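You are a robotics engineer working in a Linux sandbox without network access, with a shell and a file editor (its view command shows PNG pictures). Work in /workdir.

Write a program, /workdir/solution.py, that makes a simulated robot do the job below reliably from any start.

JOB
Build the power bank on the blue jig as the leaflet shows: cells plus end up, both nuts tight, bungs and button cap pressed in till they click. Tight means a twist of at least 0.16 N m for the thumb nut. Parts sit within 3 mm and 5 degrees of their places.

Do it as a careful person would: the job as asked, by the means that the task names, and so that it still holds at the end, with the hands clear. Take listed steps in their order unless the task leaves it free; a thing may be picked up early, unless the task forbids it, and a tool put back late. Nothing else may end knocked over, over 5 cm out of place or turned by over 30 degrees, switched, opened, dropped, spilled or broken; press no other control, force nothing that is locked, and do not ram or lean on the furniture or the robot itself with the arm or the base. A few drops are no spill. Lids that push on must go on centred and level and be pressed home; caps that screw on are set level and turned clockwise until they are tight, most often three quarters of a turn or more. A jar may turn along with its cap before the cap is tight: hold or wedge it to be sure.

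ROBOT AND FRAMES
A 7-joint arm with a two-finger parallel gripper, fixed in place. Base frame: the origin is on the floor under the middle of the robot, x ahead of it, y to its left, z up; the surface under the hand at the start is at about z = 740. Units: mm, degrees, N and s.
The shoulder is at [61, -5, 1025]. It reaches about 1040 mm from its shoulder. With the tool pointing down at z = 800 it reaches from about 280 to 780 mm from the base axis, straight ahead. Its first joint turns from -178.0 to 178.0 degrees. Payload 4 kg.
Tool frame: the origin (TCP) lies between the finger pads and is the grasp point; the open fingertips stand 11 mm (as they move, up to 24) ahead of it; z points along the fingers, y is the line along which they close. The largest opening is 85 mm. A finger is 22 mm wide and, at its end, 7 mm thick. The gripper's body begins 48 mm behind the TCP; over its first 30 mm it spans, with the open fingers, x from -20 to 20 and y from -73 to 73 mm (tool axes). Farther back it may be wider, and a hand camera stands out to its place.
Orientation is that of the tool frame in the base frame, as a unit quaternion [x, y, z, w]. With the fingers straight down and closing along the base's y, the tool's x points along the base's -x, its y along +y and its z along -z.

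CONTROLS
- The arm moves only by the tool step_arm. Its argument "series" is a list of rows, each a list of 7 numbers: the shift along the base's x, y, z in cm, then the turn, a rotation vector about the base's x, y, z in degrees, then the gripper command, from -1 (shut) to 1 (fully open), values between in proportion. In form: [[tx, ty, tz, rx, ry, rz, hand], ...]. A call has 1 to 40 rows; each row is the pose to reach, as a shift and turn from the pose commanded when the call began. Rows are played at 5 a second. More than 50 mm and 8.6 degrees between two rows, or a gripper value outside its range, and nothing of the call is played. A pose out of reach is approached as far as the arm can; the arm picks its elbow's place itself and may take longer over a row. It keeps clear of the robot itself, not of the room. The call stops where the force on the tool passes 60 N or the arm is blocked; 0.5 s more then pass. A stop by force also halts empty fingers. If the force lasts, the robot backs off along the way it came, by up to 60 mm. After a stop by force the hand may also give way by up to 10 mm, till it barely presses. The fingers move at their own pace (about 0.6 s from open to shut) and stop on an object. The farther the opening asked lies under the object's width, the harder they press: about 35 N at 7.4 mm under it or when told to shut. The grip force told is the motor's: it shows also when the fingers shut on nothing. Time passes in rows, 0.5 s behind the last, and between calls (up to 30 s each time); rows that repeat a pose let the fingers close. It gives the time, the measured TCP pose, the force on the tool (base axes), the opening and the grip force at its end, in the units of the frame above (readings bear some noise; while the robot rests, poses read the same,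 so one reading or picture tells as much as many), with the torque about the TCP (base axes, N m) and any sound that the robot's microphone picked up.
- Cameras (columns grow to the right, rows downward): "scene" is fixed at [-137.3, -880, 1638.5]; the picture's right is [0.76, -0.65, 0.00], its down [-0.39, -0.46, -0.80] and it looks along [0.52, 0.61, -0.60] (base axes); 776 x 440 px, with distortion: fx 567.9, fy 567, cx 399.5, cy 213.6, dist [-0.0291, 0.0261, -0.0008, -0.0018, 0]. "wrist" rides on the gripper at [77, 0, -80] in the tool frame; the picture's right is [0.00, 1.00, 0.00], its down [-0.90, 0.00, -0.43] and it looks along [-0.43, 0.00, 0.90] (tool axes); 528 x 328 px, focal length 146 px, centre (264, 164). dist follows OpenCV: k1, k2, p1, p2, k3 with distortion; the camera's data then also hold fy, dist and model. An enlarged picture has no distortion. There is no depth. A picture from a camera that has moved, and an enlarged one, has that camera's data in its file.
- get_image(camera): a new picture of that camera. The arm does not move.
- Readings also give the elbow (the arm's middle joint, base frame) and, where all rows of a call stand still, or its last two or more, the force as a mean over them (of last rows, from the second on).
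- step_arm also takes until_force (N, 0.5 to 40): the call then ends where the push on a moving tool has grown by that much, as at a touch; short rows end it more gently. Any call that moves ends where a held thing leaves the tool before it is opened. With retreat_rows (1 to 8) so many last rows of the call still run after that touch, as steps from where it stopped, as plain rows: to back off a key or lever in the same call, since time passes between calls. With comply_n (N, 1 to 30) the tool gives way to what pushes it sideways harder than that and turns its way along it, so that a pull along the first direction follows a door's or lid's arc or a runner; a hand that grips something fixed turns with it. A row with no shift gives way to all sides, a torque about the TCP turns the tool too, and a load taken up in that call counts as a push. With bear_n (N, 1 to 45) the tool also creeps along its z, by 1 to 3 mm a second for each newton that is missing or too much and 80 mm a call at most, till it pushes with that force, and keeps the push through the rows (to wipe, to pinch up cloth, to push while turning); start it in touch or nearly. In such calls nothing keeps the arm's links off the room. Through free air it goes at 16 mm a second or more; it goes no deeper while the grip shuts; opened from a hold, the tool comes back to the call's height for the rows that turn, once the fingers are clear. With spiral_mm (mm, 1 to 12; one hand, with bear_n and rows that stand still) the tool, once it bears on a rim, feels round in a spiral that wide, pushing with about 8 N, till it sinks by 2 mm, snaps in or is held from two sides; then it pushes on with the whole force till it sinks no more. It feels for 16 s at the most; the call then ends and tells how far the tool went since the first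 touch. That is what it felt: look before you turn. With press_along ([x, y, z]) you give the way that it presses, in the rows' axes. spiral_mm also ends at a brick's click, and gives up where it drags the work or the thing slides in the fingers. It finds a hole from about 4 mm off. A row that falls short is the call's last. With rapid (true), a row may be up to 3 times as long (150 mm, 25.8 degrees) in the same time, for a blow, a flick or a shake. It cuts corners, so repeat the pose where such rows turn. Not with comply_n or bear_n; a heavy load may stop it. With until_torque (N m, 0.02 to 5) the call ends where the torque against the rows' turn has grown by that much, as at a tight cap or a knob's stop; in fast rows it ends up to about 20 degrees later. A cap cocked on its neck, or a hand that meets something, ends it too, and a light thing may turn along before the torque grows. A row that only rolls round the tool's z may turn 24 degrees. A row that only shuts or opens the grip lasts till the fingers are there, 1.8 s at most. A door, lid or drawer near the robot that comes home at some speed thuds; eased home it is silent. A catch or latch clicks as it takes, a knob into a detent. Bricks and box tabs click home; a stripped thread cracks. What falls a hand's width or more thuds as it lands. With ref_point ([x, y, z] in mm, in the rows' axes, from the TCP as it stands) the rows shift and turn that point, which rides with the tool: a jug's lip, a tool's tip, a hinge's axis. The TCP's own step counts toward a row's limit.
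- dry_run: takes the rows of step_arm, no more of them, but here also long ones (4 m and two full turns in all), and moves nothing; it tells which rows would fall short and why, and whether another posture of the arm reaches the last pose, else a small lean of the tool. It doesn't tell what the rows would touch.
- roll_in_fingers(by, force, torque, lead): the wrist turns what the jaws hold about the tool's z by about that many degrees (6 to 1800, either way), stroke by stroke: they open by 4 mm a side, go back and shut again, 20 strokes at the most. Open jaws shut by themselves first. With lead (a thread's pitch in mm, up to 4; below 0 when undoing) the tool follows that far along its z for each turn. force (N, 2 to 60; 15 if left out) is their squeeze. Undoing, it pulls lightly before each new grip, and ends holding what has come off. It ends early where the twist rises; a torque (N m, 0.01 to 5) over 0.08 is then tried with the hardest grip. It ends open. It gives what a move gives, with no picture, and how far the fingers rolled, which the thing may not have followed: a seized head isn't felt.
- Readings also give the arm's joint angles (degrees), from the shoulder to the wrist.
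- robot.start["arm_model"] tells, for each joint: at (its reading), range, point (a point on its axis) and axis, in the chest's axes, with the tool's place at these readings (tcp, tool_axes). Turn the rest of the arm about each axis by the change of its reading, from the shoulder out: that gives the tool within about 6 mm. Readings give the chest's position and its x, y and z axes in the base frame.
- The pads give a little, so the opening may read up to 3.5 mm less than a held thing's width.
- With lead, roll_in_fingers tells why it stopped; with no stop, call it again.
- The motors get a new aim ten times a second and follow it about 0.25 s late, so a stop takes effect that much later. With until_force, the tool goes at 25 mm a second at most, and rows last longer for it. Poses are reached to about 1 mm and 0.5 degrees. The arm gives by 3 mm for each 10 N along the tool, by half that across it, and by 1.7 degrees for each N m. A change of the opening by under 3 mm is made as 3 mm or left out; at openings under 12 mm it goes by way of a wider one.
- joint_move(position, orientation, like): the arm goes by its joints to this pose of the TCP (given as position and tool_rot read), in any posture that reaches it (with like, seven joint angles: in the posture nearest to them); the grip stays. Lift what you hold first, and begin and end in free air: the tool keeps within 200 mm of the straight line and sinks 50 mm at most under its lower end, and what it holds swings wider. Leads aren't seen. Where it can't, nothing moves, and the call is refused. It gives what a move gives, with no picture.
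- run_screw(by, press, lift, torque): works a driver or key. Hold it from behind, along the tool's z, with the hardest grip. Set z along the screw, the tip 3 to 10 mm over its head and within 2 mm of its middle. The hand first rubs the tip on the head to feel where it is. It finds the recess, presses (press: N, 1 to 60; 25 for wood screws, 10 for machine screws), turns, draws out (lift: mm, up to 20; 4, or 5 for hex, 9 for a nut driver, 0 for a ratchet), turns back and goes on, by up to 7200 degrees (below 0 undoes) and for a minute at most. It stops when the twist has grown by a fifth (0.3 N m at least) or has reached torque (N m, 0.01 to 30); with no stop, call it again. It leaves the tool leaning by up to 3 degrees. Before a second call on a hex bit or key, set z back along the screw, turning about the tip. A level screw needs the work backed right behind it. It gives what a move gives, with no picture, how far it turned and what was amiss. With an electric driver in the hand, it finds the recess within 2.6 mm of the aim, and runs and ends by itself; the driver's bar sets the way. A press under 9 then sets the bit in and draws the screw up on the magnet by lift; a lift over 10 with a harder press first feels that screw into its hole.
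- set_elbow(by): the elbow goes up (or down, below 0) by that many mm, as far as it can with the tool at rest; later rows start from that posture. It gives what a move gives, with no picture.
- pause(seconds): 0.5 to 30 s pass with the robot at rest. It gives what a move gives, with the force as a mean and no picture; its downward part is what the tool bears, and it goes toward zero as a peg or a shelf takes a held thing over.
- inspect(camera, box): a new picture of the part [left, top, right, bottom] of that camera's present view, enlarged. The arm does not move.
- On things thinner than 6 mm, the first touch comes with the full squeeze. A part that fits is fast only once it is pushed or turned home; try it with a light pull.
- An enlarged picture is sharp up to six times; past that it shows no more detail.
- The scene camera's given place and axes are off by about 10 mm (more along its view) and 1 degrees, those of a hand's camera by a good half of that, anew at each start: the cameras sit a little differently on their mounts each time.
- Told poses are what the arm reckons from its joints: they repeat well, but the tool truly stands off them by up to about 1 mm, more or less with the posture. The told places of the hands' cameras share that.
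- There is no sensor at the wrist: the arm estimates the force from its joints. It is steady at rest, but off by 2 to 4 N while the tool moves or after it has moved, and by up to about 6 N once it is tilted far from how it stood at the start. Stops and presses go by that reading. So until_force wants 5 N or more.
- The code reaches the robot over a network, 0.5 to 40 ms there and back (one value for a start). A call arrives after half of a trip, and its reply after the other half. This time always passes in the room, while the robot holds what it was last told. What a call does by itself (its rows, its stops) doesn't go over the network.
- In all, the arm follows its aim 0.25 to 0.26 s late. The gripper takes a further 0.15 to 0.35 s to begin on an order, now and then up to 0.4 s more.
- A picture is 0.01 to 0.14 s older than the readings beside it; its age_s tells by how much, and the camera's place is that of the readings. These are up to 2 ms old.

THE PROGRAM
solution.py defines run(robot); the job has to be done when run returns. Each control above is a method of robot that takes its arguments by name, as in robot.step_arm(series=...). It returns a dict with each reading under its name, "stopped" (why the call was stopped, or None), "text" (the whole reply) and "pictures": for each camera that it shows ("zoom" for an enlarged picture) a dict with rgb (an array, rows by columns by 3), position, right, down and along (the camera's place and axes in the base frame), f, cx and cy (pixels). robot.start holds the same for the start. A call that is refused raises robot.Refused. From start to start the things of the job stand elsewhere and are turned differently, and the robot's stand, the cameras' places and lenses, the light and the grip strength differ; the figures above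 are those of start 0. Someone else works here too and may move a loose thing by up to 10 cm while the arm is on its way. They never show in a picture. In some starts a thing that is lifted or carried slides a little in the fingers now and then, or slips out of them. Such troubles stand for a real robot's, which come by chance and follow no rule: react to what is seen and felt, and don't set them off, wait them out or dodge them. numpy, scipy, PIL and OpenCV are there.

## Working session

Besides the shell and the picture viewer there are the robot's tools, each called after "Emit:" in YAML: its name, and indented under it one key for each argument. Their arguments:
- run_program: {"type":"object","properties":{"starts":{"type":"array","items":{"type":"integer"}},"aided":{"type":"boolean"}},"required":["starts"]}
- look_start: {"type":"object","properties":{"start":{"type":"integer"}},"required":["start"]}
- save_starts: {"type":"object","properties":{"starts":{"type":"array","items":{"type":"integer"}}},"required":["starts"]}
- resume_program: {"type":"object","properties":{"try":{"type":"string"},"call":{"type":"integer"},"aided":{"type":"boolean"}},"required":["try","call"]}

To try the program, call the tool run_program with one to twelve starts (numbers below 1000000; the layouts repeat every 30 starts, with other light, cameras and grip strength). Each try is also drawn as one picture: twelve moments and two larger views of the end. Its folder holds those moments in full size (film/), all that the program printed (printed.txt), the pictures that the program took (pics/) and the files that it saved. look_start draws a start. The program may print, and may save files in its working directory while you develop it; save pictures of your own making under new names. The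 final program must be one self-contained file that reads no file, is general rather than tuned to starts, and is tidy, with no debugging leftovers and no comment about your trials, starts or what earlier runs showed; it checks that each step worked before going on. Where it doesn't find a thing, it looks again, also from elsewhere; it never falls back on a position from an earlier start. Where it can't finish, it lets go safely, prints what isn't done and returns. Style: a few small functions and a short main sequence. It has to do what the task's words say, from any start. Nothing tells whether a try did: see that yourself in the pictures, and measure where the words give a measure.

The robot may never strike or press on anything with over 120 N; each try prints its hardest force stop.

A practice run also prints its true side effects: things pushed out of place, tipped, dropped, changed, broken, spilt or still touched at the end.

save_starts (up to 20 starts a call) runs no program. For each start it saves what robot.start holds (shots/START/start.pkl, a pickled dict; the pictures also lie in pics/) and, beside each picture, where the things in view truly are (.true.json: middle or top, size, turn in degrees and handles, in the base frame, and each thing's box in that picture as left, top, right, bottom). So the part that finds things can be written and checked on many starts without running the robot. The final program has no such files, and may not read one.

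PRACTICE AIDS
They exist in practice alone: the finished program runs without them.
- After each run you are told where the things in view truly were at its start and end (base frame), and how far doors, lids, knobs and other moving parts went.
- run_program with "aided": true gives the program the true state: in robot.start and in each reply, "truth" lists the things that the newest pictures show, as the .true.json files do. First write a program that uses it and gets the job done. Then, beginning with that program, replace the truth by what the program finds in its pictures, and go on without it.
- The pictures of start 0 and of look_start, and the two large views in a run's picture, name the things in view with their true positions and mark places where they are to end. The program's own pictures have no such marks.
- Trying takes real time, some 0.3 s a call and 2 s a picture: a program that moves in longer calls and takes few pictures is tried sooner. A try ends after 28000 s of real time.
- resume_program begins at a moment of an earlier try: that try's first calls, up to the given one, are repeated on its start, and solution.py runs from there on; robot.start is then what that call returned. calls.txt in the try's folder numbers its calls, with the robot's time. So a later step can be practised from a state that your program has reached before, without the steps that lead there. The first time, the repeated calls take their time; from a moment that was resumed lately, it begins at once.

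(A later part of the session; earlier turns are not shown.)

```bash
cd /workdir && ls && cat src/00_head.py src/10_geom.py src/20_arm.py
```

```text
__pycache__
build.py
collect.py
core.py
dev_solution.py
devlog.py
ds.py
ed.py
exp.py
fixck.py
lg.py
meas.py
ml.py
mont.py
off.py
old
pics
resume.py
resume.txt
runs
shots
solution.py
src
start0
t1.py
t2.py
t_cal.py
t_cal2.py
t_disc.py
t_elbow.py
t_fing.py
t_fing2.py
t_meas.py
t_plan.py
t_res.py
t_show.py
t_slide.py
tr.py
tt.sh
vs.py
"""Builds the power bank on its jig.

The hand camera surveys the table, and models of the parts are fitted to the edges in its
pictures. Each part is looked at closely, taken with a grip that suits both its spot and its
seat, measured in the hand, put in by feel and checked. Units: mm, degrees and N; poses are
4 x 4 matrices in the base frame.
"""
from copy import copy
from dataclasses import dataclass, field
from functools import lru_cache
from itertools import islice, product

import cv2
import numpy as np
from numpy.linalg import inv, norm
from scipy.spatial import ConvexHull
from scipy.spatial.transform import Rotation


class Trouble(Exception):
    """A step did not work."""


# ---------------------------------------------------------------- geometry

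UP = np.array([0.0, 0.0, 1.0])


def frame(place=(0, 0, 0), turn=(0, 0, 0)):
    """A pose from a place and a rotation vector."""
    pose = np.eye(4)
    pose[:3, :3] = Rotation.from_rotvec(turn, degrees=True).as_matrix()
    pose[:3, 3] = place
    return pose


def carry(pose, points):
    return np.asarray(points, float) @ pose[:3, :3].T + pose[:3, 3]


def nudged(pose, shift=(0, 0, 0), turn=(0, 0, 0)):
    """The pose shifted, and turned about its own origin, both in the base's axes."""
    out = frame(pose[:3, 3] + shift, turn)
    out[:3, :3] = out[:3, :3] @ pose[:3, :3]
    return out


def turn_between(start, end):
    return Rotation.from_matrix(end[:3, :3] @ start[:3, :3].T).as_rotvec(degrees=True)


def shift_between(start, end):
    return end[:3, 3] - start[:3, 3]


def blend(start, end, share):
    return nudged(start, share * shift_between(start, end), share * turn_between(start, end))


def heading(vector):
    return np.degrees(np.arctan2(vector[..., 1], vector[..., 0]))


def wrapped(degrees):
    return (degrees + 180) % 360 - 180


def angle(a, b):
    return np.degrees(np.arccos(np.clip(a @ b / norm(a) / norm(b), -1, 1)))


def ring(length, width, radius, z, x=0.0, y=0.0):
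    """A level rectangle with rounded corners."""
    quarter = np.repeat(np.arange(4), 7)
    a = (quarter + np.tile(np.linspace(0, 1, 7), 4)) * np.pi / 2
    centres = np.array([(1, 1), (-1, 1), (-1, -1), (1, -1)])[quarter] * (
        length / 2 - radius, width / 2 - radius)
    return np.c_[centres + radius * np.c_[np.cos(a), np.sin(a)] + (x, y), np.full(28, z)]


def circle(diameter, z, x=0.0, y=0.0):
    return ring(diameter, diameter, diameter / 2, z, x, y)


def block(length, width, radius, low, high, x=0.0, y=0.0, bevel=0.0):
    """The corners of a convex body with a rounded footprint and bevelled rims."""
    inner = (length - 2 * bevel, width - 2 * bevel, max(radius - bevel, 0))
    return np.vstack([ring(*inner, low, x, y), ring(length, width, radius, low + bevel, x, y),
                      ring(length, width, radius, high - bevel, x, y), ring(*inner, high, x, y)])


def faces(solid):
    """The planes that bound a convex body."""
    return np.unique(ConvexHull(solid).equations.round(5), axis=0)


def drum(diameter, low, high, x=0.0, y=0.0, bevel=0.0):
    return block(diameter, diameter, diameter / 2, low, high, x, y, bevel)


# ---------------------------------------------------------------- the arm

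SHOULDER = np.array([60.0, 0.0, 1025.0])
UPPER_ARM, FOREARM, WRIST_TO_TCP, LONGEST = 420.8, 314.3, 310.0, 716.0
WIDEST = 85.0


def tool_pose(place, yaw, lean=0.0):
    """Fingers down, the camera's side heading `yaw`, the fingers leaning to that side."""
    return frame(place, (0, 0, yaw)) @ frame(turn=(180, 0, 0)) @ frame(turn=(0, lean, 0))


def bearing(place):
    return heading(place - SHOULDER)


def twist(tool):
    """How far the camera's side is turned from facing away from the robot."""
    return wrapped(heading(tool[..., :3, 1]) + 90 - bearing(tool[..., :3, 3]))


def wrist(tool):
    return tool[..., :3, 3] - WRIST_TO_TCP * tool[..., :3, 2] - SHOULDER


def strain(tools):
    """How near each pose is to the arm's limits: 0 is easy, 1 and more is out of reach."""
    at = wrist(tools)
    span, out = norm(at, axis=-1), norm(at[..., :2], axis=-1)
    corner = (span ** 2 + FOREARM ** 2 - UPPER_ARM ** 2) / (2 * span * FOREARM)
    slope = np.arctan2(at[..., 2], out) - np.arccos(np.clip(corner, -1, 1))
    along = (np.cos(slope) * (at * tools[..., :3, 2])[..., :2].sum(-1) / out
             + np.sin(slope) * tools[..., 2, 2])
    bend = np.degrees(np.arccos(np.clip(along, -1, 1)))
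    return np.max([(norm(at + 40 * UP, axis=-1) - 675) / 40, (320 - span) / 50, (220 - out) / 100,
                   (bend - 95) / 15, (30 - bend) / 20, (abs(twist(tools)) - 120) / 50], axis=0).clip(0)


def drawn_in(tool, out):
    """The pose moved toward the robot until it is within reach and no farther out than `out`."""
    at, place = wrist(tool), tool[:3, 3] - SHOULDER
    excess = max(norm(at[:2]) - np.sqrt(max(LONGEST ** 2 - at[2] ** 2, 0)), norm(place[:2]) - out, 0)
    return nudged(tool, -excess * place * (1, 1, 0) / norm(place[:2]))


def fingertips(opening):
    """How far the fingertips stand ahead of the TCP."""
    return np.sqrt(57.15 ** 2 - (opening / 2 - 6) ** 2) - 32.55


def hand_boxes(opening):
    """The hand as boxes in the tool frame, each by its least and greatest corner."""
    half, tip = opening / 2, fingertips(opening)
    finger = [((-11, half, tip - 38), (11, half + 7, tip)),
              ((-8, half + 7, tip - 38), (8, half + 14, tip - 5)),
              ((-14, half, tip - 52), (14, half + 30, tip - 36)),
              ((-19, 0.5 * half + 3, -90), (19, 64 + 0.22 * half, tip - 48))]
    pairs = [box for (x0, y0, z0), (x1, y1, z1) in finger
             for box in (((x0, y0, z0), (x1, y1, z1)), ((x0, -y1, z0), (x1, -y0, z1)))]
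    body = [((-20, -42, -100), (20, 42, -48)), ((-45, -45, -350), (45, 45, -100)),
            ((62, -15, -120), (99, 15, -81)), ((-53, -20, -130), (-20, 20, -84)),
            ((35, -8, -135), (62, 8, -105)), ((35, -48, -180), (82, 48, -135))]
    return np.array(pairs + body, float)


@lru_cache
def hand_points(*openings):
    """Points all over the hand at these openings, those of the fingers first."""
    points = []
    for k, boxes in enumerate(zip(*map(hand_boxes, openings))):
        for low, high in np.unique(boxes, axis=0):
            counts = ((high - low) / (3.5 if k < 4 else 4.8 if low[2] > -200 else 14)).astype(int) + 2
            grid = np.array(list(product(*map(np.linspace, low, high, counts))))
            points.append(grid[(np.isclose(grid, low) | np.isclose(grid, high)).any(1)])
    return np.vstack(points).astype(np.float32)


class Arm:
    """Moves the robot by absolute poses and keeps its latest readings."""

    def __init__(self, robot):
        self.robot, self.asked, self.sounds = robot, WIDEST, []
        self.note(robot.start)

    def note(self, reply, aim=None):
        """Takes over the readings; `aim` is the pose commanded, where that is known."""
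        self.reply, self.opening = reply, reply["opening"]
        self.sounds += [reply.get("heard")]
        self.pose = frame(reply["position"],
                          Rotation.from_quat(reply["tool_rot"]).as_rotvec(degrees=True))
        lost = aim is None or norm(shift_between(aim, self.pose)) > 1.2
        self.aim = self.pose if lost else blend(aim, self.pose, 0.25)
        return reply

    @property
    def gripping(self):
        return self.opening > self.asked + 3

    def move(self, *poses, opening=None, step=40.0, rest=1, **stops):
        """Goes through the poses in straight rows; returns whether it was stopped."""
        self.asked = self.asked if opening is None else float(np.clip(opening, 0, WIDEST))
        path = [self.aim]
        for pose in poses:
            start = path[-1]
            count = int(max(norm(shift_between(start, pose)) / step,
                            norm(turn_between(start, pose)) / 8) + 0.999)
            path += [blend(start, pose, (k + 1) / count) for k in range(count)]
        path = path[1:] + path[-1:] * max(rest, len(path) == 1)
        start, size = self.aim, 40 if stops else 20
        for first in range(0, len(path), size):
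            part = path[first:first + size]
            rows = [[*(shift_between(start, pose) / 10), *turn_between(start, pose),
                     2 * self.asked / WIDEST - 1] for pose in part]
            reply = self.robot.step_arm(series=np.array(rows).tolist(), **stops)
            start = part[-1]
            self.note(reply, None if reply["stopped"] else start)
            if reply["stopped"]:
                return True
        return False

    def travel(self, goal, height, opening=None):
        """Goes to a pose by way of `height`, and rights the arm's posture where it has to."""
        self.swing(goal, height, opening)
        if norm(turn_between(goal, self.pose)) > 30:
            self.move(drawn_in(nudged(self.pose, UP * max(height + 60 - self.pose[2, 3], 0)), np.inf))
            self.unwind()
            self.swing(goal, height, opening)
        aside = np.cross(UP, wrist(self.pose))
        if abs((self.reply["elbow"] - SHOULDER) @ aside) > 140 * norm(aside):
            self.note(self.robot.set_elbow(by=300), self.aim)

    def swing(self, goal, height, opening):
        """Goes up to `height`, round the robot's base to above the goal, and down to it."""
        legs = [[drawn_in(nudged(pose, UP * rise), np.inf)
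                 for rise in np.linspace(0, max(0, height - pose[2, 3]), 4)[1:]]
                for pose in (self.aim, goal)]
        far = norm(shift_between(self.aim, goal)[:2]) > 150
        ends = [drawn_in(leg[-1], 630 if far else np.inf) for leg in legs]
        polar = np.array([(bearing(pose[:3, 3]), norm((pose[:3, 3] - SHOULDER)[:2]), pose[2, 3],
                           twist(pose)) for pose in ends])
        last_joint = self.reply["joint angles"][-1]
        polar[0, 3] = last_joint + wrapped(polar[0, 3] - last_joint)
        tilts = [frame(turn=(0, 0, -around - turned)) @ pose
                 for pose, (around, _, _, turned) in zip(ends, polar)]
        arc = []
        for share in np.linspace(0, 1, int(abs(polar[1] - polar[0])[[0, 3]].max() / 15) + 2):
            around, out, z, turned = polar[0] + share * (polar[1] - polar[0])
            pose = frame(turn=(0, 0, around + turned)) @ blend(*tilts, share)
            pose[:3, 3] = carry(frame(SHOULDER * (1, 1, 0), (0, 0, around)), (out, 0, z))
            arc.append(drawn_in(pose, np.inf))
        if self.move(*legs[0], *arc, *legs[1][::-1], goal, opening=opening):
            raise Trouble(f"the arm was stopped on its way ({self.reply['stopped']})")

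    def lower(self, tool, *heights, force=6):
        """Lowers the tool by feel through these heights above a pose, slowly near each of them;
        returns the height at which it ended."""
        path = {round(height + near, 1) for height in heights for near in range(-2, 3)
                if heights[-1] <= height + near < self.aim[2, 3] - tool[2, 3] - 0.5}
        self.move(*(nudged(tool, UP * height) for height in sorted(path, reverse=True)),
                  step=4, until_force=force)
        say("lower", heights, "end", shift_between(tool, self.pose), bool(self.reply["stopped"]), self.reply["wrist_force"], self.reply["wrist_torque"], self.opening)  # DBG
        return self.pose[2, 3] - tool[2, 3]

    def unwind(self):
        """Takes a posture from which the wrist can turn far both ways."""
        home = tool_pose((500, 0, 1010), 0)
        self.note(self.robot.joint_move(
            position=home[:3, 3].tolist(), like=[0, 20, 0, 90, 0, 70, 0],
            orientation=Rotation.from_matrix(home[:3, :3]).as_quat().tolist()))
```

```bash
cd /workdir && cat src/25_kinds.py src/30_view.py
```

```text
# ---------------------------------------------------------------- what the things look like

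def tinted(hue, least, most=2.0):
    """Rates pixels by their hue and saturation, where the table counts as white."""
    def rate(rgb):
        red, green, blue = cv2.split(rgb)
        strength, shade = cv2.cartToPolar(red - (green + blue) / 2, 0.866 * (green - blue))
        strength /= cv2.max(cv2.max(red, green), blue) + 0.1
        return (np.clip(2 - abs(wrapped(np.degrees(shade) - hue)) / 18, 0, 1)
                * np.clip(np.minimum(strength / least - 0.5, 3 - 2 * strength / most), 0, 1))
    return rate


def dark(rgb):
    return np.clip((0.55 - cv2.max(rgb[..., 0], cv2.max(rgb[..., 1], rgb[..., 2]))) / 0.25, 0, 1)


def pale(rgb):
    return 4 * np.log(rgb[..., 1] + 0.1) - 3 * GREY(rgb)


def circles(diameter, z, *places):
    return [circle(diameter, z, x) for x in places or (0,)]


def both_ends(height, *rings):
    """The rings on top, and the same on the underside."""
    return [*rings, *((points * (1, 1, -1) + (0, 0, height))[::-1] for points in rings)]


@dataclass(eq=False)
class Kind:
    """A model whose origin is the middle of its underside, with x along its length."""
    name: str
    colour: object                             # rates pixels; None for bare steel
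    bodies: list                               # convex bodies that make its silhouette
    marks: list = field(default_factory=list)  # flat outlines, seen where they run anticlockwise
    holes: list = field(default_factory=list)  # marks that are darker within
    extras: list = field(default_factory=list)  # more bodies, that only stand in the way
    count: int = 1
    period: int = 180    # it looks the same after this turn about z; 0 if it is round
    flips: bool = False    # either end may be up
    loose: bool = True
    floors: tuple = ()   # the heights at which other things rest on it
    grip: tuple = (0, 0, 0)  # the width to grip, and from what height to what height

    def __post_init__(self):
        self.corners = np.vstack(self.bodies)
        self.size = np.ptp(self.corners, axis=0).tolist()
        self.middle = (self.corners.min(0) + self.corners.max(0)) / 2

    def twins(self):
        """The turns about its middle that leave it the same."""
        return np.array([frame(self.middle, (0, 0, spin)) @ frame(turn=(flip, 0, 0))
                         @ frame(-self.middle) for flip in (0, 180)[:1 + self.flips]
                         for spin in range(0, 360, self.period or 15)])

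    def rests(self, leaning=False):
        """The ways it can rest or lean on a level floor, each with its period about the vertical."""
        lying = 180 if self.flips else 360
        turns = [((0, 0, 0), self.period), ((90, 0, 0), lying)]
        turns += [((0, 90, 0), lying)] * bool(self.period)
        turns += [((180, 0, 0), self.period)] * (not self.flips)
        if leaning:
            turns = [(carry(frame(turn=UP * way), (tilt, 0, 0)), 360) for tilt in range(
                20, 90 if self.flips else 170, 25) for way in range(0, self.period or 1, 45)]
        for turn, period in turns if self.loose and self.size[0] < 30 else turns[:1]:
            points = carry(frame(turn=turn), self.corners)
            middle = carry(frame(turn=turn), self.middle)
            yield frame((-middle[0], -middle[1], -points[:, 2].min()), turn), period


RODS = (-69, 69)
POCKETS = (-52.5, -31.5, -10.5, 10.5, 31.5, 52.5)
SLOTS = (-32, 32)
BLUE, GREY = tinted(219, 0.25), tinted(220, 0.06, 0.22)
SOCKETS = [block(23.5, 15.5, 0, 8, 16, 116.5, -75), block(23.5, 15.5, 0, 8, 16, 116.5, -25),
           drum(16.5, 8, 16, 116.5, 25)]
SLOPE = frame(turn=(120, 0, 0))  # the leaflet leans back; it is known by its blue panel

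JIG = Kind("jig", BLUE, [block(209.2, 84.5, 0, 0, 12)], loose=False, floors=(12,),
           marks=[ring(209.2, 84.5, 0, 12), *(ring(5.4, 43.6, 0, 19.7, x) for x in (-82.1, 82.1)),
                  *(ring(29.8, 5.4, 0, 19.7, x, y) for x in (-64.6, 64.6) for y in (-19.1, 19.1)),
                  *(circle(7.6, 13.8, x, y) for x in (-95.9, 95.9) for y in (-33.4, 33.4))],
           extras=[block(36, 44, 0, 12, 21, x) for x in (-67, 67)])
TRAY = Kind("tray", GREY, [block(300, 206, 0, 0, 8)], period=360, loose=False, floors=(8, 16),
            marks=[body[-28:] for body in SOCKETS],
            holes=[ring(13, 5.6, 0, 16, 116.5, -75), ring(13, 5.6, 0, 16, 116.5, -25),
                   circle(7.4, 16, 116.5, 25)],
            extras=SOCKETS + [drum(4, 8, 13, 60, y) for y in (-75, -25, 25, 75)])
RACK = Kind("rack", GREY, [block(200, 100, 3, 0, 25)], loose=False, floors=(8, 25))
LEAFLET = Kind("leaflet", BLUE, [carry(SLOPE, block(150, 60.3, 0, 0, 0.2, 0, 45))], period=360,
               loose=False, extras=[carry(SLOPE, block(420, 30, 0, 0, 40, 118, up))
                                    for up in range(15, 300, 30)])
CRADLE = Kind("cradle", dark, [block(158, 32, 3, 0, 10), block(152, 26, 2, 10, 24)],
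              marks=circles(18.9, 24, *POCKETS), extras=[drum(5, 24, 120, x) for x in RODS],
              grip=(26, 11, 24))
CELL = Kind("cell", tinted(258, 0.16), [drum(18.2, 0, 64.5, bevel=0.7)], count=6, period=0,
            marks=[circle(15.4, 64.6), circle(7.8, 65)], grip=(18.3, 0, 64.5))
PILLAR = Kind("pillar", tinted(42, 0.3), [drum(11.6, 0, 46, bevel=0.6)], count=2, period=0,
              holes=both_ends(46, circle(6, 46)), flips=True, grip=(11.6, 0, 46))
BAR = Kind("contact bar", tinted(3, 0.22), [block(150, 24, 2, 0, 9)],
           marks=circles(6.2, 9, *RODS), grip=(24, 0, 9))
SPACER = Kind("spacer", pale, [drum(11.7, 0, 9, bevel=0.4)], count=2, period=0, flips=True,
              marks=both_ends(9, circle(11, 9)), holes=both_ends(9, circle(6, 9)),
              grip=(11.7, 0, 9))
BOARD = Kind("board", tinted(148, 0.14), [block(150, 24, 1, 0, 1.8)],
             marks=circles(6.1, 1.8, *RODS), extras=[block(90, 18, 0, 1.8, 12)], grip=(24, 0, 1.8))
SLEEVE = Kind("sleeve", tinted(23, 0.3), [block(158, 32, 2.8, 0, 91)], flips=True,
              marks=both_ends(91, ring(154, 28, 1, 91)), grip=(32, 0, 91))
LID = Kind("lid", dark, [block(158, 32, 3, 0, 8)], grip=(32, 0, 8),
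           marks=[*circles(6.1, 8, *RODS), circle(7.4, 8), *(ring(13.2, 5.6, 0, 8, x) for x in SLOTS)])
NUT = Kind("thumb nut", None, [drum(22.4, 0, 12, bevel=0.8)], count=2, period=0, flips=True,
           marks=both_ends(12, circle(20.8, 12)), holes=both_ends(12, circle(5.5, 12)),
           grip=(22.4, 0, 12))
CAP = Kind("button cap", tinted(54, 0.3), [drum(14, 6, 16.4, bevel=1.2), drum(6.9, 0, 7)],
           marks=[circle(11.6, 16.4), circle(6.9, 0)[::-1]], period=0, grip=(14, 6, 16.4))
BUNG = Kind("bung", BLUE, [block(19, 12, 1.8, 7, 16, bevel=0.9), block(12.5, 4.7, 0, 0, 8)],
            marks=[ring(12.5, 4.7, 0, 0)[::-1]], count=2, grip=(12, 7, 16))
FINGERS = Kind("fingers", None, [carry(frame((0, y, -7.9), (90, 0, 0)), block(21.9, 38.6, 4.5, -3.25, 3.25))
                                 for y in (-46.1, 46.1)])
ROD = Kind("rod", None, [drum(5, 100, 120, bevel=0.9)], period=0)


@dataclass(eq=False)
class Thing:
    kind: Kind
    pose: np.ndarray
    score: float = 0.0
    seated: bool = False
    held: np.ndarray = None  # its pose in the tool frame while it is in the hand

    @property
    def middle(self):
        return carry(self.pose, self.kind.middle)

    def levelled(self):
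        """The thing turned about its middle onto the side that is nearest to facing down."""
        up = self.pose[2, :3]
        sides = np.vstack([np.eye(3), [up * (1, 1, 0) / (norm(up[:2]) + 1e-9) * (not self.kind.period)]])
        side = max([*sides, *-sides], key=lambda side: side @ up)
        turn = Rotation.align_vectors([UP], [self.pose[:3, :3] @ side])[0].as_rotvec(degrees=True)
        return Thing(self.kind, nudged(self.pose @ frame(self.kind.middle), turn=turn) @ frame(-self.kind.middle))

    def shifts(self):
        """The thing, and if it is long also shifted along itself, where a fit may settle apart."""
        return [Thing(self.kind, self.pose @ frame((x, 0, 0)))
                for x in ((0, -6, 6) if self.kind.size[0] > 100 else (0,))]

    def solids(self):
        return [carry(self.pose, body) for body in self.kind.bodies + self.kind.extras]


# ---------------------------------------------------------------- the hand camera

MOUNT = np.array([[0, -0.90286, -0.42993, 77], [1, 0, 0, 0],
                  [0, -0.42993, 0.90286, -80], [0, 0, 0, 1]])
FOCAL, PICTURE = 145.6, np.array([528.0, 328.0])
RIM, MARK, HOLE = range(3)


class Camera:
    """The hand camera, with its place on the hand and the colour that it gives the table."""

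    def __init__(self, arm):
        self.arm, self.mount, self.white = arm, MOUNT, np.ones(3, np.float32)

    def look(self, point, width):
        """An enlarged picture that is about `width` mm wide at the point."""
        x, y, z = carry(inv(self.arm.pose @ self.mount), point)
        half = PICTURE / 2 * np.clip(width * FOCAL / z / PICTURE[0], 1 / 7, 1)
        middle = np.clip(PICTURE / 2 + FOCAL * np.array([x, y]) / z, half, PICTURE - half)
        box = np.r_[middle - half, middle + half].tolist()
        reply = self.arm.robot.inspect(camera="wrist", box=box)
        return View(self, reply["pictures"]["zoom"])

    def station(self, point, distance, turned=0, lean=0, aside=0):
        """A tool pose within reach that has the point in clear view, that far ahead and aside."""
        poses = []
        for more in (0, 10, -10, 20, -20, 30, 40, 50):
            pose = tool_pose(point, bearing(point) + turned, lean)
            outward = frame(turn=(0, 0, bearing(point)))[:3, 1]
            pose = nudged(pose, turn=-more * outward) @ frame((-70, aside, 80 - distance))
            poses.append((strain(pose) + abs(more) / 100, pose))
        return min(poses, key=lambda pair: pair[0])[1]


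class View:
    """A picture with the pose of the tool that took it."""

    def __init__(self, camera, picture):
        self.camera, self.tones = camera, {}
        self.focal, self.centre = picture["f"], np.array([picture["cx"], picture["cy"]]) - 0.5
        self.rgb = cv2.GaussianBlur(picture["rgb"].astype(np.float32), (0, 0), 0.8)
        axes = np.array([picture["right"], picture["down"], picture["along"]]).T
        self.tool = frame(camera.arm.pose[:3, 3],
                          Rotation.from_matrix(axes @ MOUNT[:3, :3].T).as_rotvec(degrees=True))
        self.screens = [faces(carry(self.tool, list(product(*box.T))))
                        for box in hand_boxes(camera.arm.opening)[:9]]

    def behind(self, solids):
        """The same view, aware that these solids hide what is behind them."""
        view = copy(self)
        view.screens = self.screens[:9] + [faces(solid) for solid in solids]
        return view

    @property
    def eye(self):
        return self.tool @ self.camera.mount

    def project(self, points):
        seen = carry(inv(self.eye), points)
        return seen[..., :2] / np.maximum(seen[..., 2:], 1) * self.focal + self.centre

    def scale(self, point):
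        """Pixels to the mm at a point."""
        return self.focal / max(carry(inv(self.eye), point)[2], 1)

    def shows(self, points, margin=3):
        """Which of the points are in the picture and not hidden."""
        pixels, eye = self.project(points), self.eye[:3, 3]
        seen = (pixels > margin).all(1) & (pixels < PICTURE - 1 - margin).all(1)
        for planes in self.screens:
            slope = (points - eye) @ planes[:, :3].T + 1e-9
            cut = (0.2 - planes[:, :3] @ eye - planes[:, 3]) / slope
            enter, leave = np.where(slope < 0, cut, 0).max(1), np.where(slope > 0, cut, 1).min(1)
            seen &= enter > np.minimum(leave, 0.99)
        return seen

    def tone(self, kind):
        """How much each pixel has the colour of this kind."""
        if kind.colour not in self.tones:
            blown = ((self.rgb.max(2) > 245) & (self.rgb.min(2) > 185))[..., None]
            self.tones[kind.colour] = kind.colour(np.where(blown, 1.3, self.rgb / self.camera.white))
        return self.tones[kind.colour]

    def outline(self, kind, pose, count):
        """Points on the model's edges, their normals in the picture, and the sorts of edge."""
        loops, rims, eye = [], len(kind.bodies), carry(inv(pose), self.eye[:3, 3])
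        for k, points in enumerate(kind.bodies + kind.marks + kind.holes):
            pixels = self.project(carry(pose, points)).astype(np.float32)
            facing = np.cross(points[7] - points[0], points[14] - points[7])
            if k < rims or angle(facing, eye - points[0]) < 72:
                hull = cv2.convexHull(pixels, returnPoints=False)[:, 0]
                hull = np.r_[hull, hull[0]]
                steps = np.diff(pixels[hull], axis=0)
                sides = np.maximum(norm(steps, axis=1), 1e-6)
                sort = RIM if k < rims else MARK if k < rims + len(kind.marks) else HOLE
                loops.append((points[hull], pixels[hull[1:]], sides,
                              steps[:, ::-1] * (1, -1) / sides[:, None], sort))
        gap = sum(loop[2].sum() for loop in loops) / count
        found = []
        for k, (points, _, sides, normals, sort) in enumerate(loops):
            ends = np.r_[0, np.cumsum(sides)]
            number = max(int(ends[-1] / gap * (2 if sort == HOLE else 1)), 6)
            along = (np.arange(number) + 0.5) * ends[-1] / number
            side = np.searchsorted(ends, along) - 1
            share = ((along - ends[side]) / sides[side])[:, None]
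            spots = points[side] * (1 - share) + points[side + 1] * share
            keep = np.ones(number, bool)
            for _, corners, _, outward, _ in (loops[:k] + loops[k + 1:rims]) * (sort == RIM):
                offsets = self.project(carry(pose, spots))[:, None] - corners
                keep &= (offsets * outward).sum(2).max(1) > -0.5
            found.append((spots[keep], normals[side][keep], np.full(keep.sum(), sort)))
        return [np.concatenate(column) for column in zip(*found)]

    def edges(self, kind, pose, reach):
        """Pairs points of the model with the picture's edges up to `reach` pixels from them."""
        points, normals, sort = self.outline(kind, pose, 160)
        seen = self.shows(carry(pose, points))
        points, normals, sort = points[seen], normals[seen], sort[seen]
        pixels = self.project(carry(pose, points))
        if not len(points):
            return points, pixels, normals, np.zeros(0)
        offsets = np.arange(-int(2 * reach) - 5, int(2 * reach) + 6) / 2
        line = (pixels[:, None] + offsets[:, None] * normals[:, None]).astype(np.float32)
        colours = sample(self.rgb, line)
        slope = norm(colours[:, 5:-3] - colours[:, 3:-5], axis=2)
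        weight = slope / (slope + 0.05 * colours[:, 4:-4].mean(2) + 2)
        aside = (normals[:, None, ::-1] * (0.75, -0.75)).astype(np.float32)
        across = norm(sample(self.rgb, line + aside) - sample(self.rgb, line - aside), axis=2)
        weight /= 1 + (across[:, 4:-4] / (slope + 1e-3)) ** 2
        weight[sort == HOLE] *= (colours[:, 5:-3] > colours[:, 3:-5]).mean(2)[sort == HOLE]
        if kind.colour:
            tone = sample(self.tone(kind), line)
            weight[sort == RIM] *= np.clip(2 * (tone[:, :-8] - tone[:, 8:]), 0.25, 1)[sort == RIM]
        offsets = offsets[5:-5]
        before, peak, after = slope[:, :-2], slope[:, 1:-1], slope[:, 2:]
        weight = weight[:, 1:-1] * ((peak >= before) & (peak > after))
        best = np.arange(len(points)), np.argmax(
            weight * np.sqrt(peak) * np.exp(-(offsets / reach) ** 2), axis=1)
        fine = (before - after)[best] / np.minimum((before - 2 * peak + after)[best], -1e-6)
        pixels += (offsets[best[1]] + np.clip(fine, -1, 1) / 4)[:, None] * normals
        return points, pixels, normals, weight[best]

    def evidence(self, kind, shrink):
        """For 16 ways of the normal, maps of the edges of each sort."""
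        def small(picture):
            return cv2.resize(picture, None, fx=shrink, fy=shrink, interpolation=cv2.INTER_AREA)

        def slopes(picture):
            return [cv2.Sobel(picture, -1, x, 1 - x) / 8 for x in (1, 0)]

        rgb = small(self.rgb)
        across, down = slopes(rgb / (cv2.blur(rgb.mean(2), (3, 3))[..., None] + 40)
                              * np.float32(0.25) + np.log(rgb + 20) * np.float32(0.75))
        xx, xy, yy = (across * across).sum(2), (across * down).sum(2), (down * down).sum(2)
        strength = np.sqrt(xx + yy)
        tone = slopes(small(self.tone(kind))) if kind.colour else None
        maps = np.zeros((3, 16, *strength.shape), np.float32)
        for way in range(16):
            c, s = np.float32(np.cos(way * np.pi / 8)), np.float32(np.sin(way * np.pi / 8))
            share = (c * c * xx + 2 * c * s * xy + s * s * yy) / (xx + yy + 1e-9)
            edge = share ** 3 * strength / (strength + 0.06)
            gate = np.clip(-6 * (c * tone[0] + s * tone[1]), 0.25, 1) if tone else 1
            rising = c * across[..., 1] + s * down[..., 1] > 0
            for sort, layer in ((RIM, edge * gate), (MARK, edge), (HOLE, edge * rising)):
                maps[sort, way] = cv2.GaussianBlur(layer, (3, 3), 0)
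        return np.pad(maps, ((0, 0), (0, 0), (1, 1), (1, 1)), constant_values=0.12)


def sample(picture, places):
    return cv2.remap(picture, places, None, cv2.INTER_LINEAR, borderMode=cv2.BORDER_REPLICATE)
```

```bash
cd /workdir && cat src/40_find.py
```

```text
# ---------------------------------------------------------------- finding and measuring things

RESTING = (20, 20, 1.0, 0.5, 0.5, 20)  # how far a pose may be off: shifts, then turns
TIPPED = (20, 20, 5, 20, 20, 20)


def adjust(kind, views, place, slack, reaches):
    """Finds the numbers for which the pose `place(numbers)` best fits the pictures' edges."""
    numbers, firmness = np.zeros(len(slack)), np.diag(1 / np.square(slack))
    for reach in reaches:
        pairs = [(view, *view.edges(kind, place(numbers), reach)) for view in views]

        def misses(values):
            pose = place(values)
            return np.concatenate([((view.project(carry(pose, points)) - pixels) * normals).sum(1)
                                   for view, points, pixels, normals, _ in pairs])

        weight = np.concatenate([pair[-1] for pair in pairs]) ** 2
        miss = misses(numbers)
        slope = np.array([misses(numbers + 0.01 * unit) - miss for unit in np.eye(len(slack))]) * 100
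        change = np.zeros(len(slack))
        for _ in range(5):
            trust = weight / (1 + (3 * (miss + change @ slope) / reach) ** 2) / reach
            change = -np.linalg.solve(slope * trust @ slope.T + firmness,
                                      slope @ (trust * miss) + firmness @ numbers)
        numbers = numbers + change
    return place(numbers)


def rate(kind, pose, views):
    """How well the pictures bear out the model's outline on all of its sides, from 0 to 1.
    Each picture may be a little off, as the arm's poses are."""
    borne, wanted = np.zeros(8), np.zeros(8)
    for view in views:
        reach = max(1.5, 0.6 * view.scale(pose[:3, 3]))
        own = adjust(kind, [view], lambda numbers: nudged(pose, view.eye[:3, :2] @ numbers),
                     (0.2, 0.2), (2 * reach, reach)[:2 * len(views) - 2])
        points, pixels, normals, weight = view.edges(kind, own, reach)
        miss = ((view.project(carry(own, points)) - pixels) * normals).sum(1)
        sides = np.cos(np.radians(heading(normals)[:, None] - np.arange(0, 360, 45))).clip(0) ** 4
        borne += weight * np.exp(-(miss / reach) ** 2) @ sides
        wanted += sides.sum(0)
    return np.exp(np.log((borne + 0.25) / (wanted + 1) + 0.04).mean())


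def fit(thing, views, slack=RESTING, off=2.0, axes=np.eye(3)):
    """The thing moved onto its edges from up to `off` mm away; the slack is along `axes`."""
    kind, pivot = thing.kind, thing.pose @ frame(thing.kind.middle)

    def place(numbers):
        return nudged(pivot, axes @ numbers[:3], axes @ numbers[3:]) @ frame(-kind.middle)

    widest = max(2.5, off * max(view.scale(thing.middle) for view in views))
    pose = adjust(kind, views, place, slack, np.geomspace(widest, max(1.5, widest / 6), 5))
    if len(views) == 1 and slack not in (RESTING, TIPPED): show(views[0], thing, Thing(kind, pose))  # DBG
    return Thing(kind, pose, rate(kind, pose, views))


def scan(kind, views, poses, shifts, step):
    """Scores every pose at every shift, coarsely."""
    middle = carry(poses[0], kind.middle)
    scores = np.zeros((len(poses), len(shifts)))
    for view in views:
        shrink = min(1.0, 1.2 / step / view.scale(middle))
        maps = view.evidence(kind, shrink)
        moves = view.project(middle + shifts) - view.project(middle)
        for score, pose in zip(scores, poses):
            points, normals, sort = view.outline(kind, pose, 48)
            at = np.rint((view.project(carry(pose, points)) + moves[:, None] + 0.5) * shrink + 0.5)
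            at = np.clip(at, 0, np.array(maps.shape[:1:-1]) - 1).astype(int)
            way = np.rint(heading(normals) / 22.5).astype(int) % 16
            share = 1 / np.sqrt(((normals @ normals.T) ** 4).sum(1))
            score += np.sqrt(maps[sort, way, at[..., 1], at[..., 0]]) @ share / share.sum() / len(views)
    return scores ** 2


def search(kind, views, spot, span, floors, tries=3, leaning=False):
    """The likeliest way for a thing of this kind to rest within `span` mm of the spot."""
    step, poses = span / 10, []
    for rest, period in kind.rests(leaning):
        length = np.ptp(carry(rest, kind.corners), axis=0)[:2].max()
        yaws = np.linspace(0, period, int(np.radians(period) * length / step / 3.5) + 1, False)
        poses += [frame((*spot[:2], floors[0]), (0, 0, yaw)) @ rest for yaw in yaws
                  if kind is not LEAFLET or abs(yaw - 90) < 40]
    grid = np.linspace(-span, span, 21)
    shifts = np.array(list(product(np.subtract(floors, floors[0]), grid, grid)))[:, ::-1]
    scores = scan(kind, views, poses, shifts, step).reshape(len(poses), len(floors), -1)
    tops, picks = scores.max(2), []
    for k, level in zip(*np.unravel_index(np.argsort(-tops, axis=None), tops.shape)):
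        pose = nudged(poses[k], shifts[level * scores.shape[2] + scores[k, level].argmax()])
        if len(picks) == tries * len(floors) or tops[k, level] < 0.7 * tops.max():
            break
        if all(level != other or norm(turn_between(pose, near)) > 25 for other, near in picks):
            picks.append((level, pose))
    return best_of(fit(Thing(kind, pose), views, TIPPED if leaning else RESTING, 2 * step + leaning)
                   for _, pose in picks)


def best_of(things):
    return max(things, key=lambda thing: thing.score, default=None)


def right_end_up(cell, views):
    """The cell with its plus end on the side where the pictures show a white ring."""
    vote = 0
    for view, (z, sign) in product(views, ((CELL.size[2], 1), (0, -1))):
        points = carry(cell.pose, circle(11.5, z))
        facing = sign * np.cos(np.radians(angle(cell.pose[:3, 2], view.eye[:3, 3] - points[0])))
        tones = sample(view.tone(CELL), view.project(points)[None].astype(np.float32))[0]
        vote += sign * max(facing - 0.1, 0) * (0.5 - tones) @ view.shows(points)
    flip = frame(CELL.middle, (180 * (vote < 0), 0, 0)) @ frame(-CELL.middle)
    return Thing(CELL, cell.pose @ flip, cell.score)


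def measure(guess, views, floors):
    """How a thing near the guess rests, whether flat on a floor or leaning on something."""
    kind, spot, span = guess.kind, guess.middle, 7 + 0.05 * max(guess.kind.size)
    flat = search(kind, views, spot, span, floors, 4)
    flat = best_of(fit(start, views) for start in (*flat.shifts(), guess.levelled()))
    tipped = fit(flat, views, TIPPED, 3)
    if kind.size[0] < 30 and flat.score < 0.65:
        tipped = best_of([tipped, search(kind, views, spot, span, floors[:1], 8, leaning=True)])
    tipped = fit(tipped, views, TIPPED, 2)
    flat = best_of([flat, fit(tipped.levelled(), views)])
    say("measure", desc(flat), desc(tipped))  # DBG
    [show(view, flat, tipped) for view in views]  # DBG
    best = tipped if tipped.score > flat.score + 0.05 else flat
    return right_end_up(best, views) if kind is CELL else best


def hints(kind, view, z, known):
    """How much each pixel suggests a thing of this kind that isn't known yet."""
    if kind.colour in (None, pale):
        size = int(26 * view.focal / (view.eye[2, 3] - z)) | 1
        light, window = np.log(view.rgb[..., 1] + 20), np.ones((size, size), np.uint8)
        picture = 3 * (cv2.morphologyEx(light, cv2.MORPH_CLOSE, window)
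                       - cv2.morphologyEx(light, cv2.MORPH_OPEN, window))
    else:
        picture = view.tone(kind).copy()
    for thing in known:
        bearer = thing.kind is TRAY and kind.loose or thing.kind is RACK and kind in (CELL, PILLAR)
        for solid in thing.solids()[bearer:]:
            pixels = cv2.convexHull(view.project(solid).clip(-9999, 9999).astype(np.int32))
            cv2.fillConvexPoly(picture, pixels, 0)
            cv2.polylines(picture, [pixels], True, 0, 5)
    return np.minimum(picture, 1)


def spots(kind, views, area, z, known):
    """Places in the area (least and greatest x, y) where such a thing may be, the likeliest first."""
    corner, size = area[0], ((area[1] - area[0]) / 2).astype(int)
    total, cover = np.zeros((2, size[1], size[0]), np.float32)
    for view in views:
        lens = np.array([[view.focal, 0, view.centre[0]], [0, view.focal, view.centre[1]], [0, 0, 1]])
        warp = lens @ inv(view.eye)[:3] @ [[2, 0, corner[0]], [0, 2, corner[1]], [0, 0, z], [0, 0, 1]]
        picture = hints(kind, view, z, known)
        for layer, source in ((total, picture), (cover, np.ones_like(picture))):
            layer += cv2.warpPerspective(source, warp, tuple(map(int, size)),
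                                         flags=cv2.INTER_LINEAR | cv2.WARP_INVERSE_MAP)
    radius = max(kind.size[:2]) / 4
    heat = cv2.GaussianBlur(total / np.maximum(cover, 1), (0, 0), radius * 0.6)
    least = 0.02 * kind.size[1] / kind.size[0]
    while heat.max() > max(least, 0):
        _, top, _, at = cv2.minMaxLoc(heat)
        least = max(least, top * 0.08)
        cv2.circle(heat, at, int(radius * 1.5) + 2, 0, -1)
        yield np.r_[corner + 2 * np.array(at), z]


def calibrate(camera, jig, views, play):
    """Corrects the camera's place on the hand from views of the jig, whose height is known.
    The camera may turn about the TCP, and shift by about `play` mm."""
    def place(numbers):
        camera.mount = frame(numbers[4:7], numbers[7:]) @ mount
        return frame(jig.pose[:3, 3] + numbers[:3], UP * (heading(jig.pose[:3, 0]) + numbers[3]))

    mount, slack = camera.mount, (20, 20, 0.01, 5, play, play, play, 1, 1, 1)
    pose = adjust(JIG, views, place, slack, np.geomspace(4 + 4.5 * play, 1.5, 10))
    return Thing(JIG, pose, rate(JIG, pose, views))


def align(camera, view):
    """Shifts the camera's place on the hand so that it sees the open fingers where they are."""
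    fingers, view.screens = Thing(FINGERS, view.tool), []
    for off in (3, 0.5):
        fingers = fit(fingers, [view], (5, 5, 5, 0.01, 0.01, 0.01), off)
    camera.mount = inv(fingers.pose) @ view.eye
    return fingers
```

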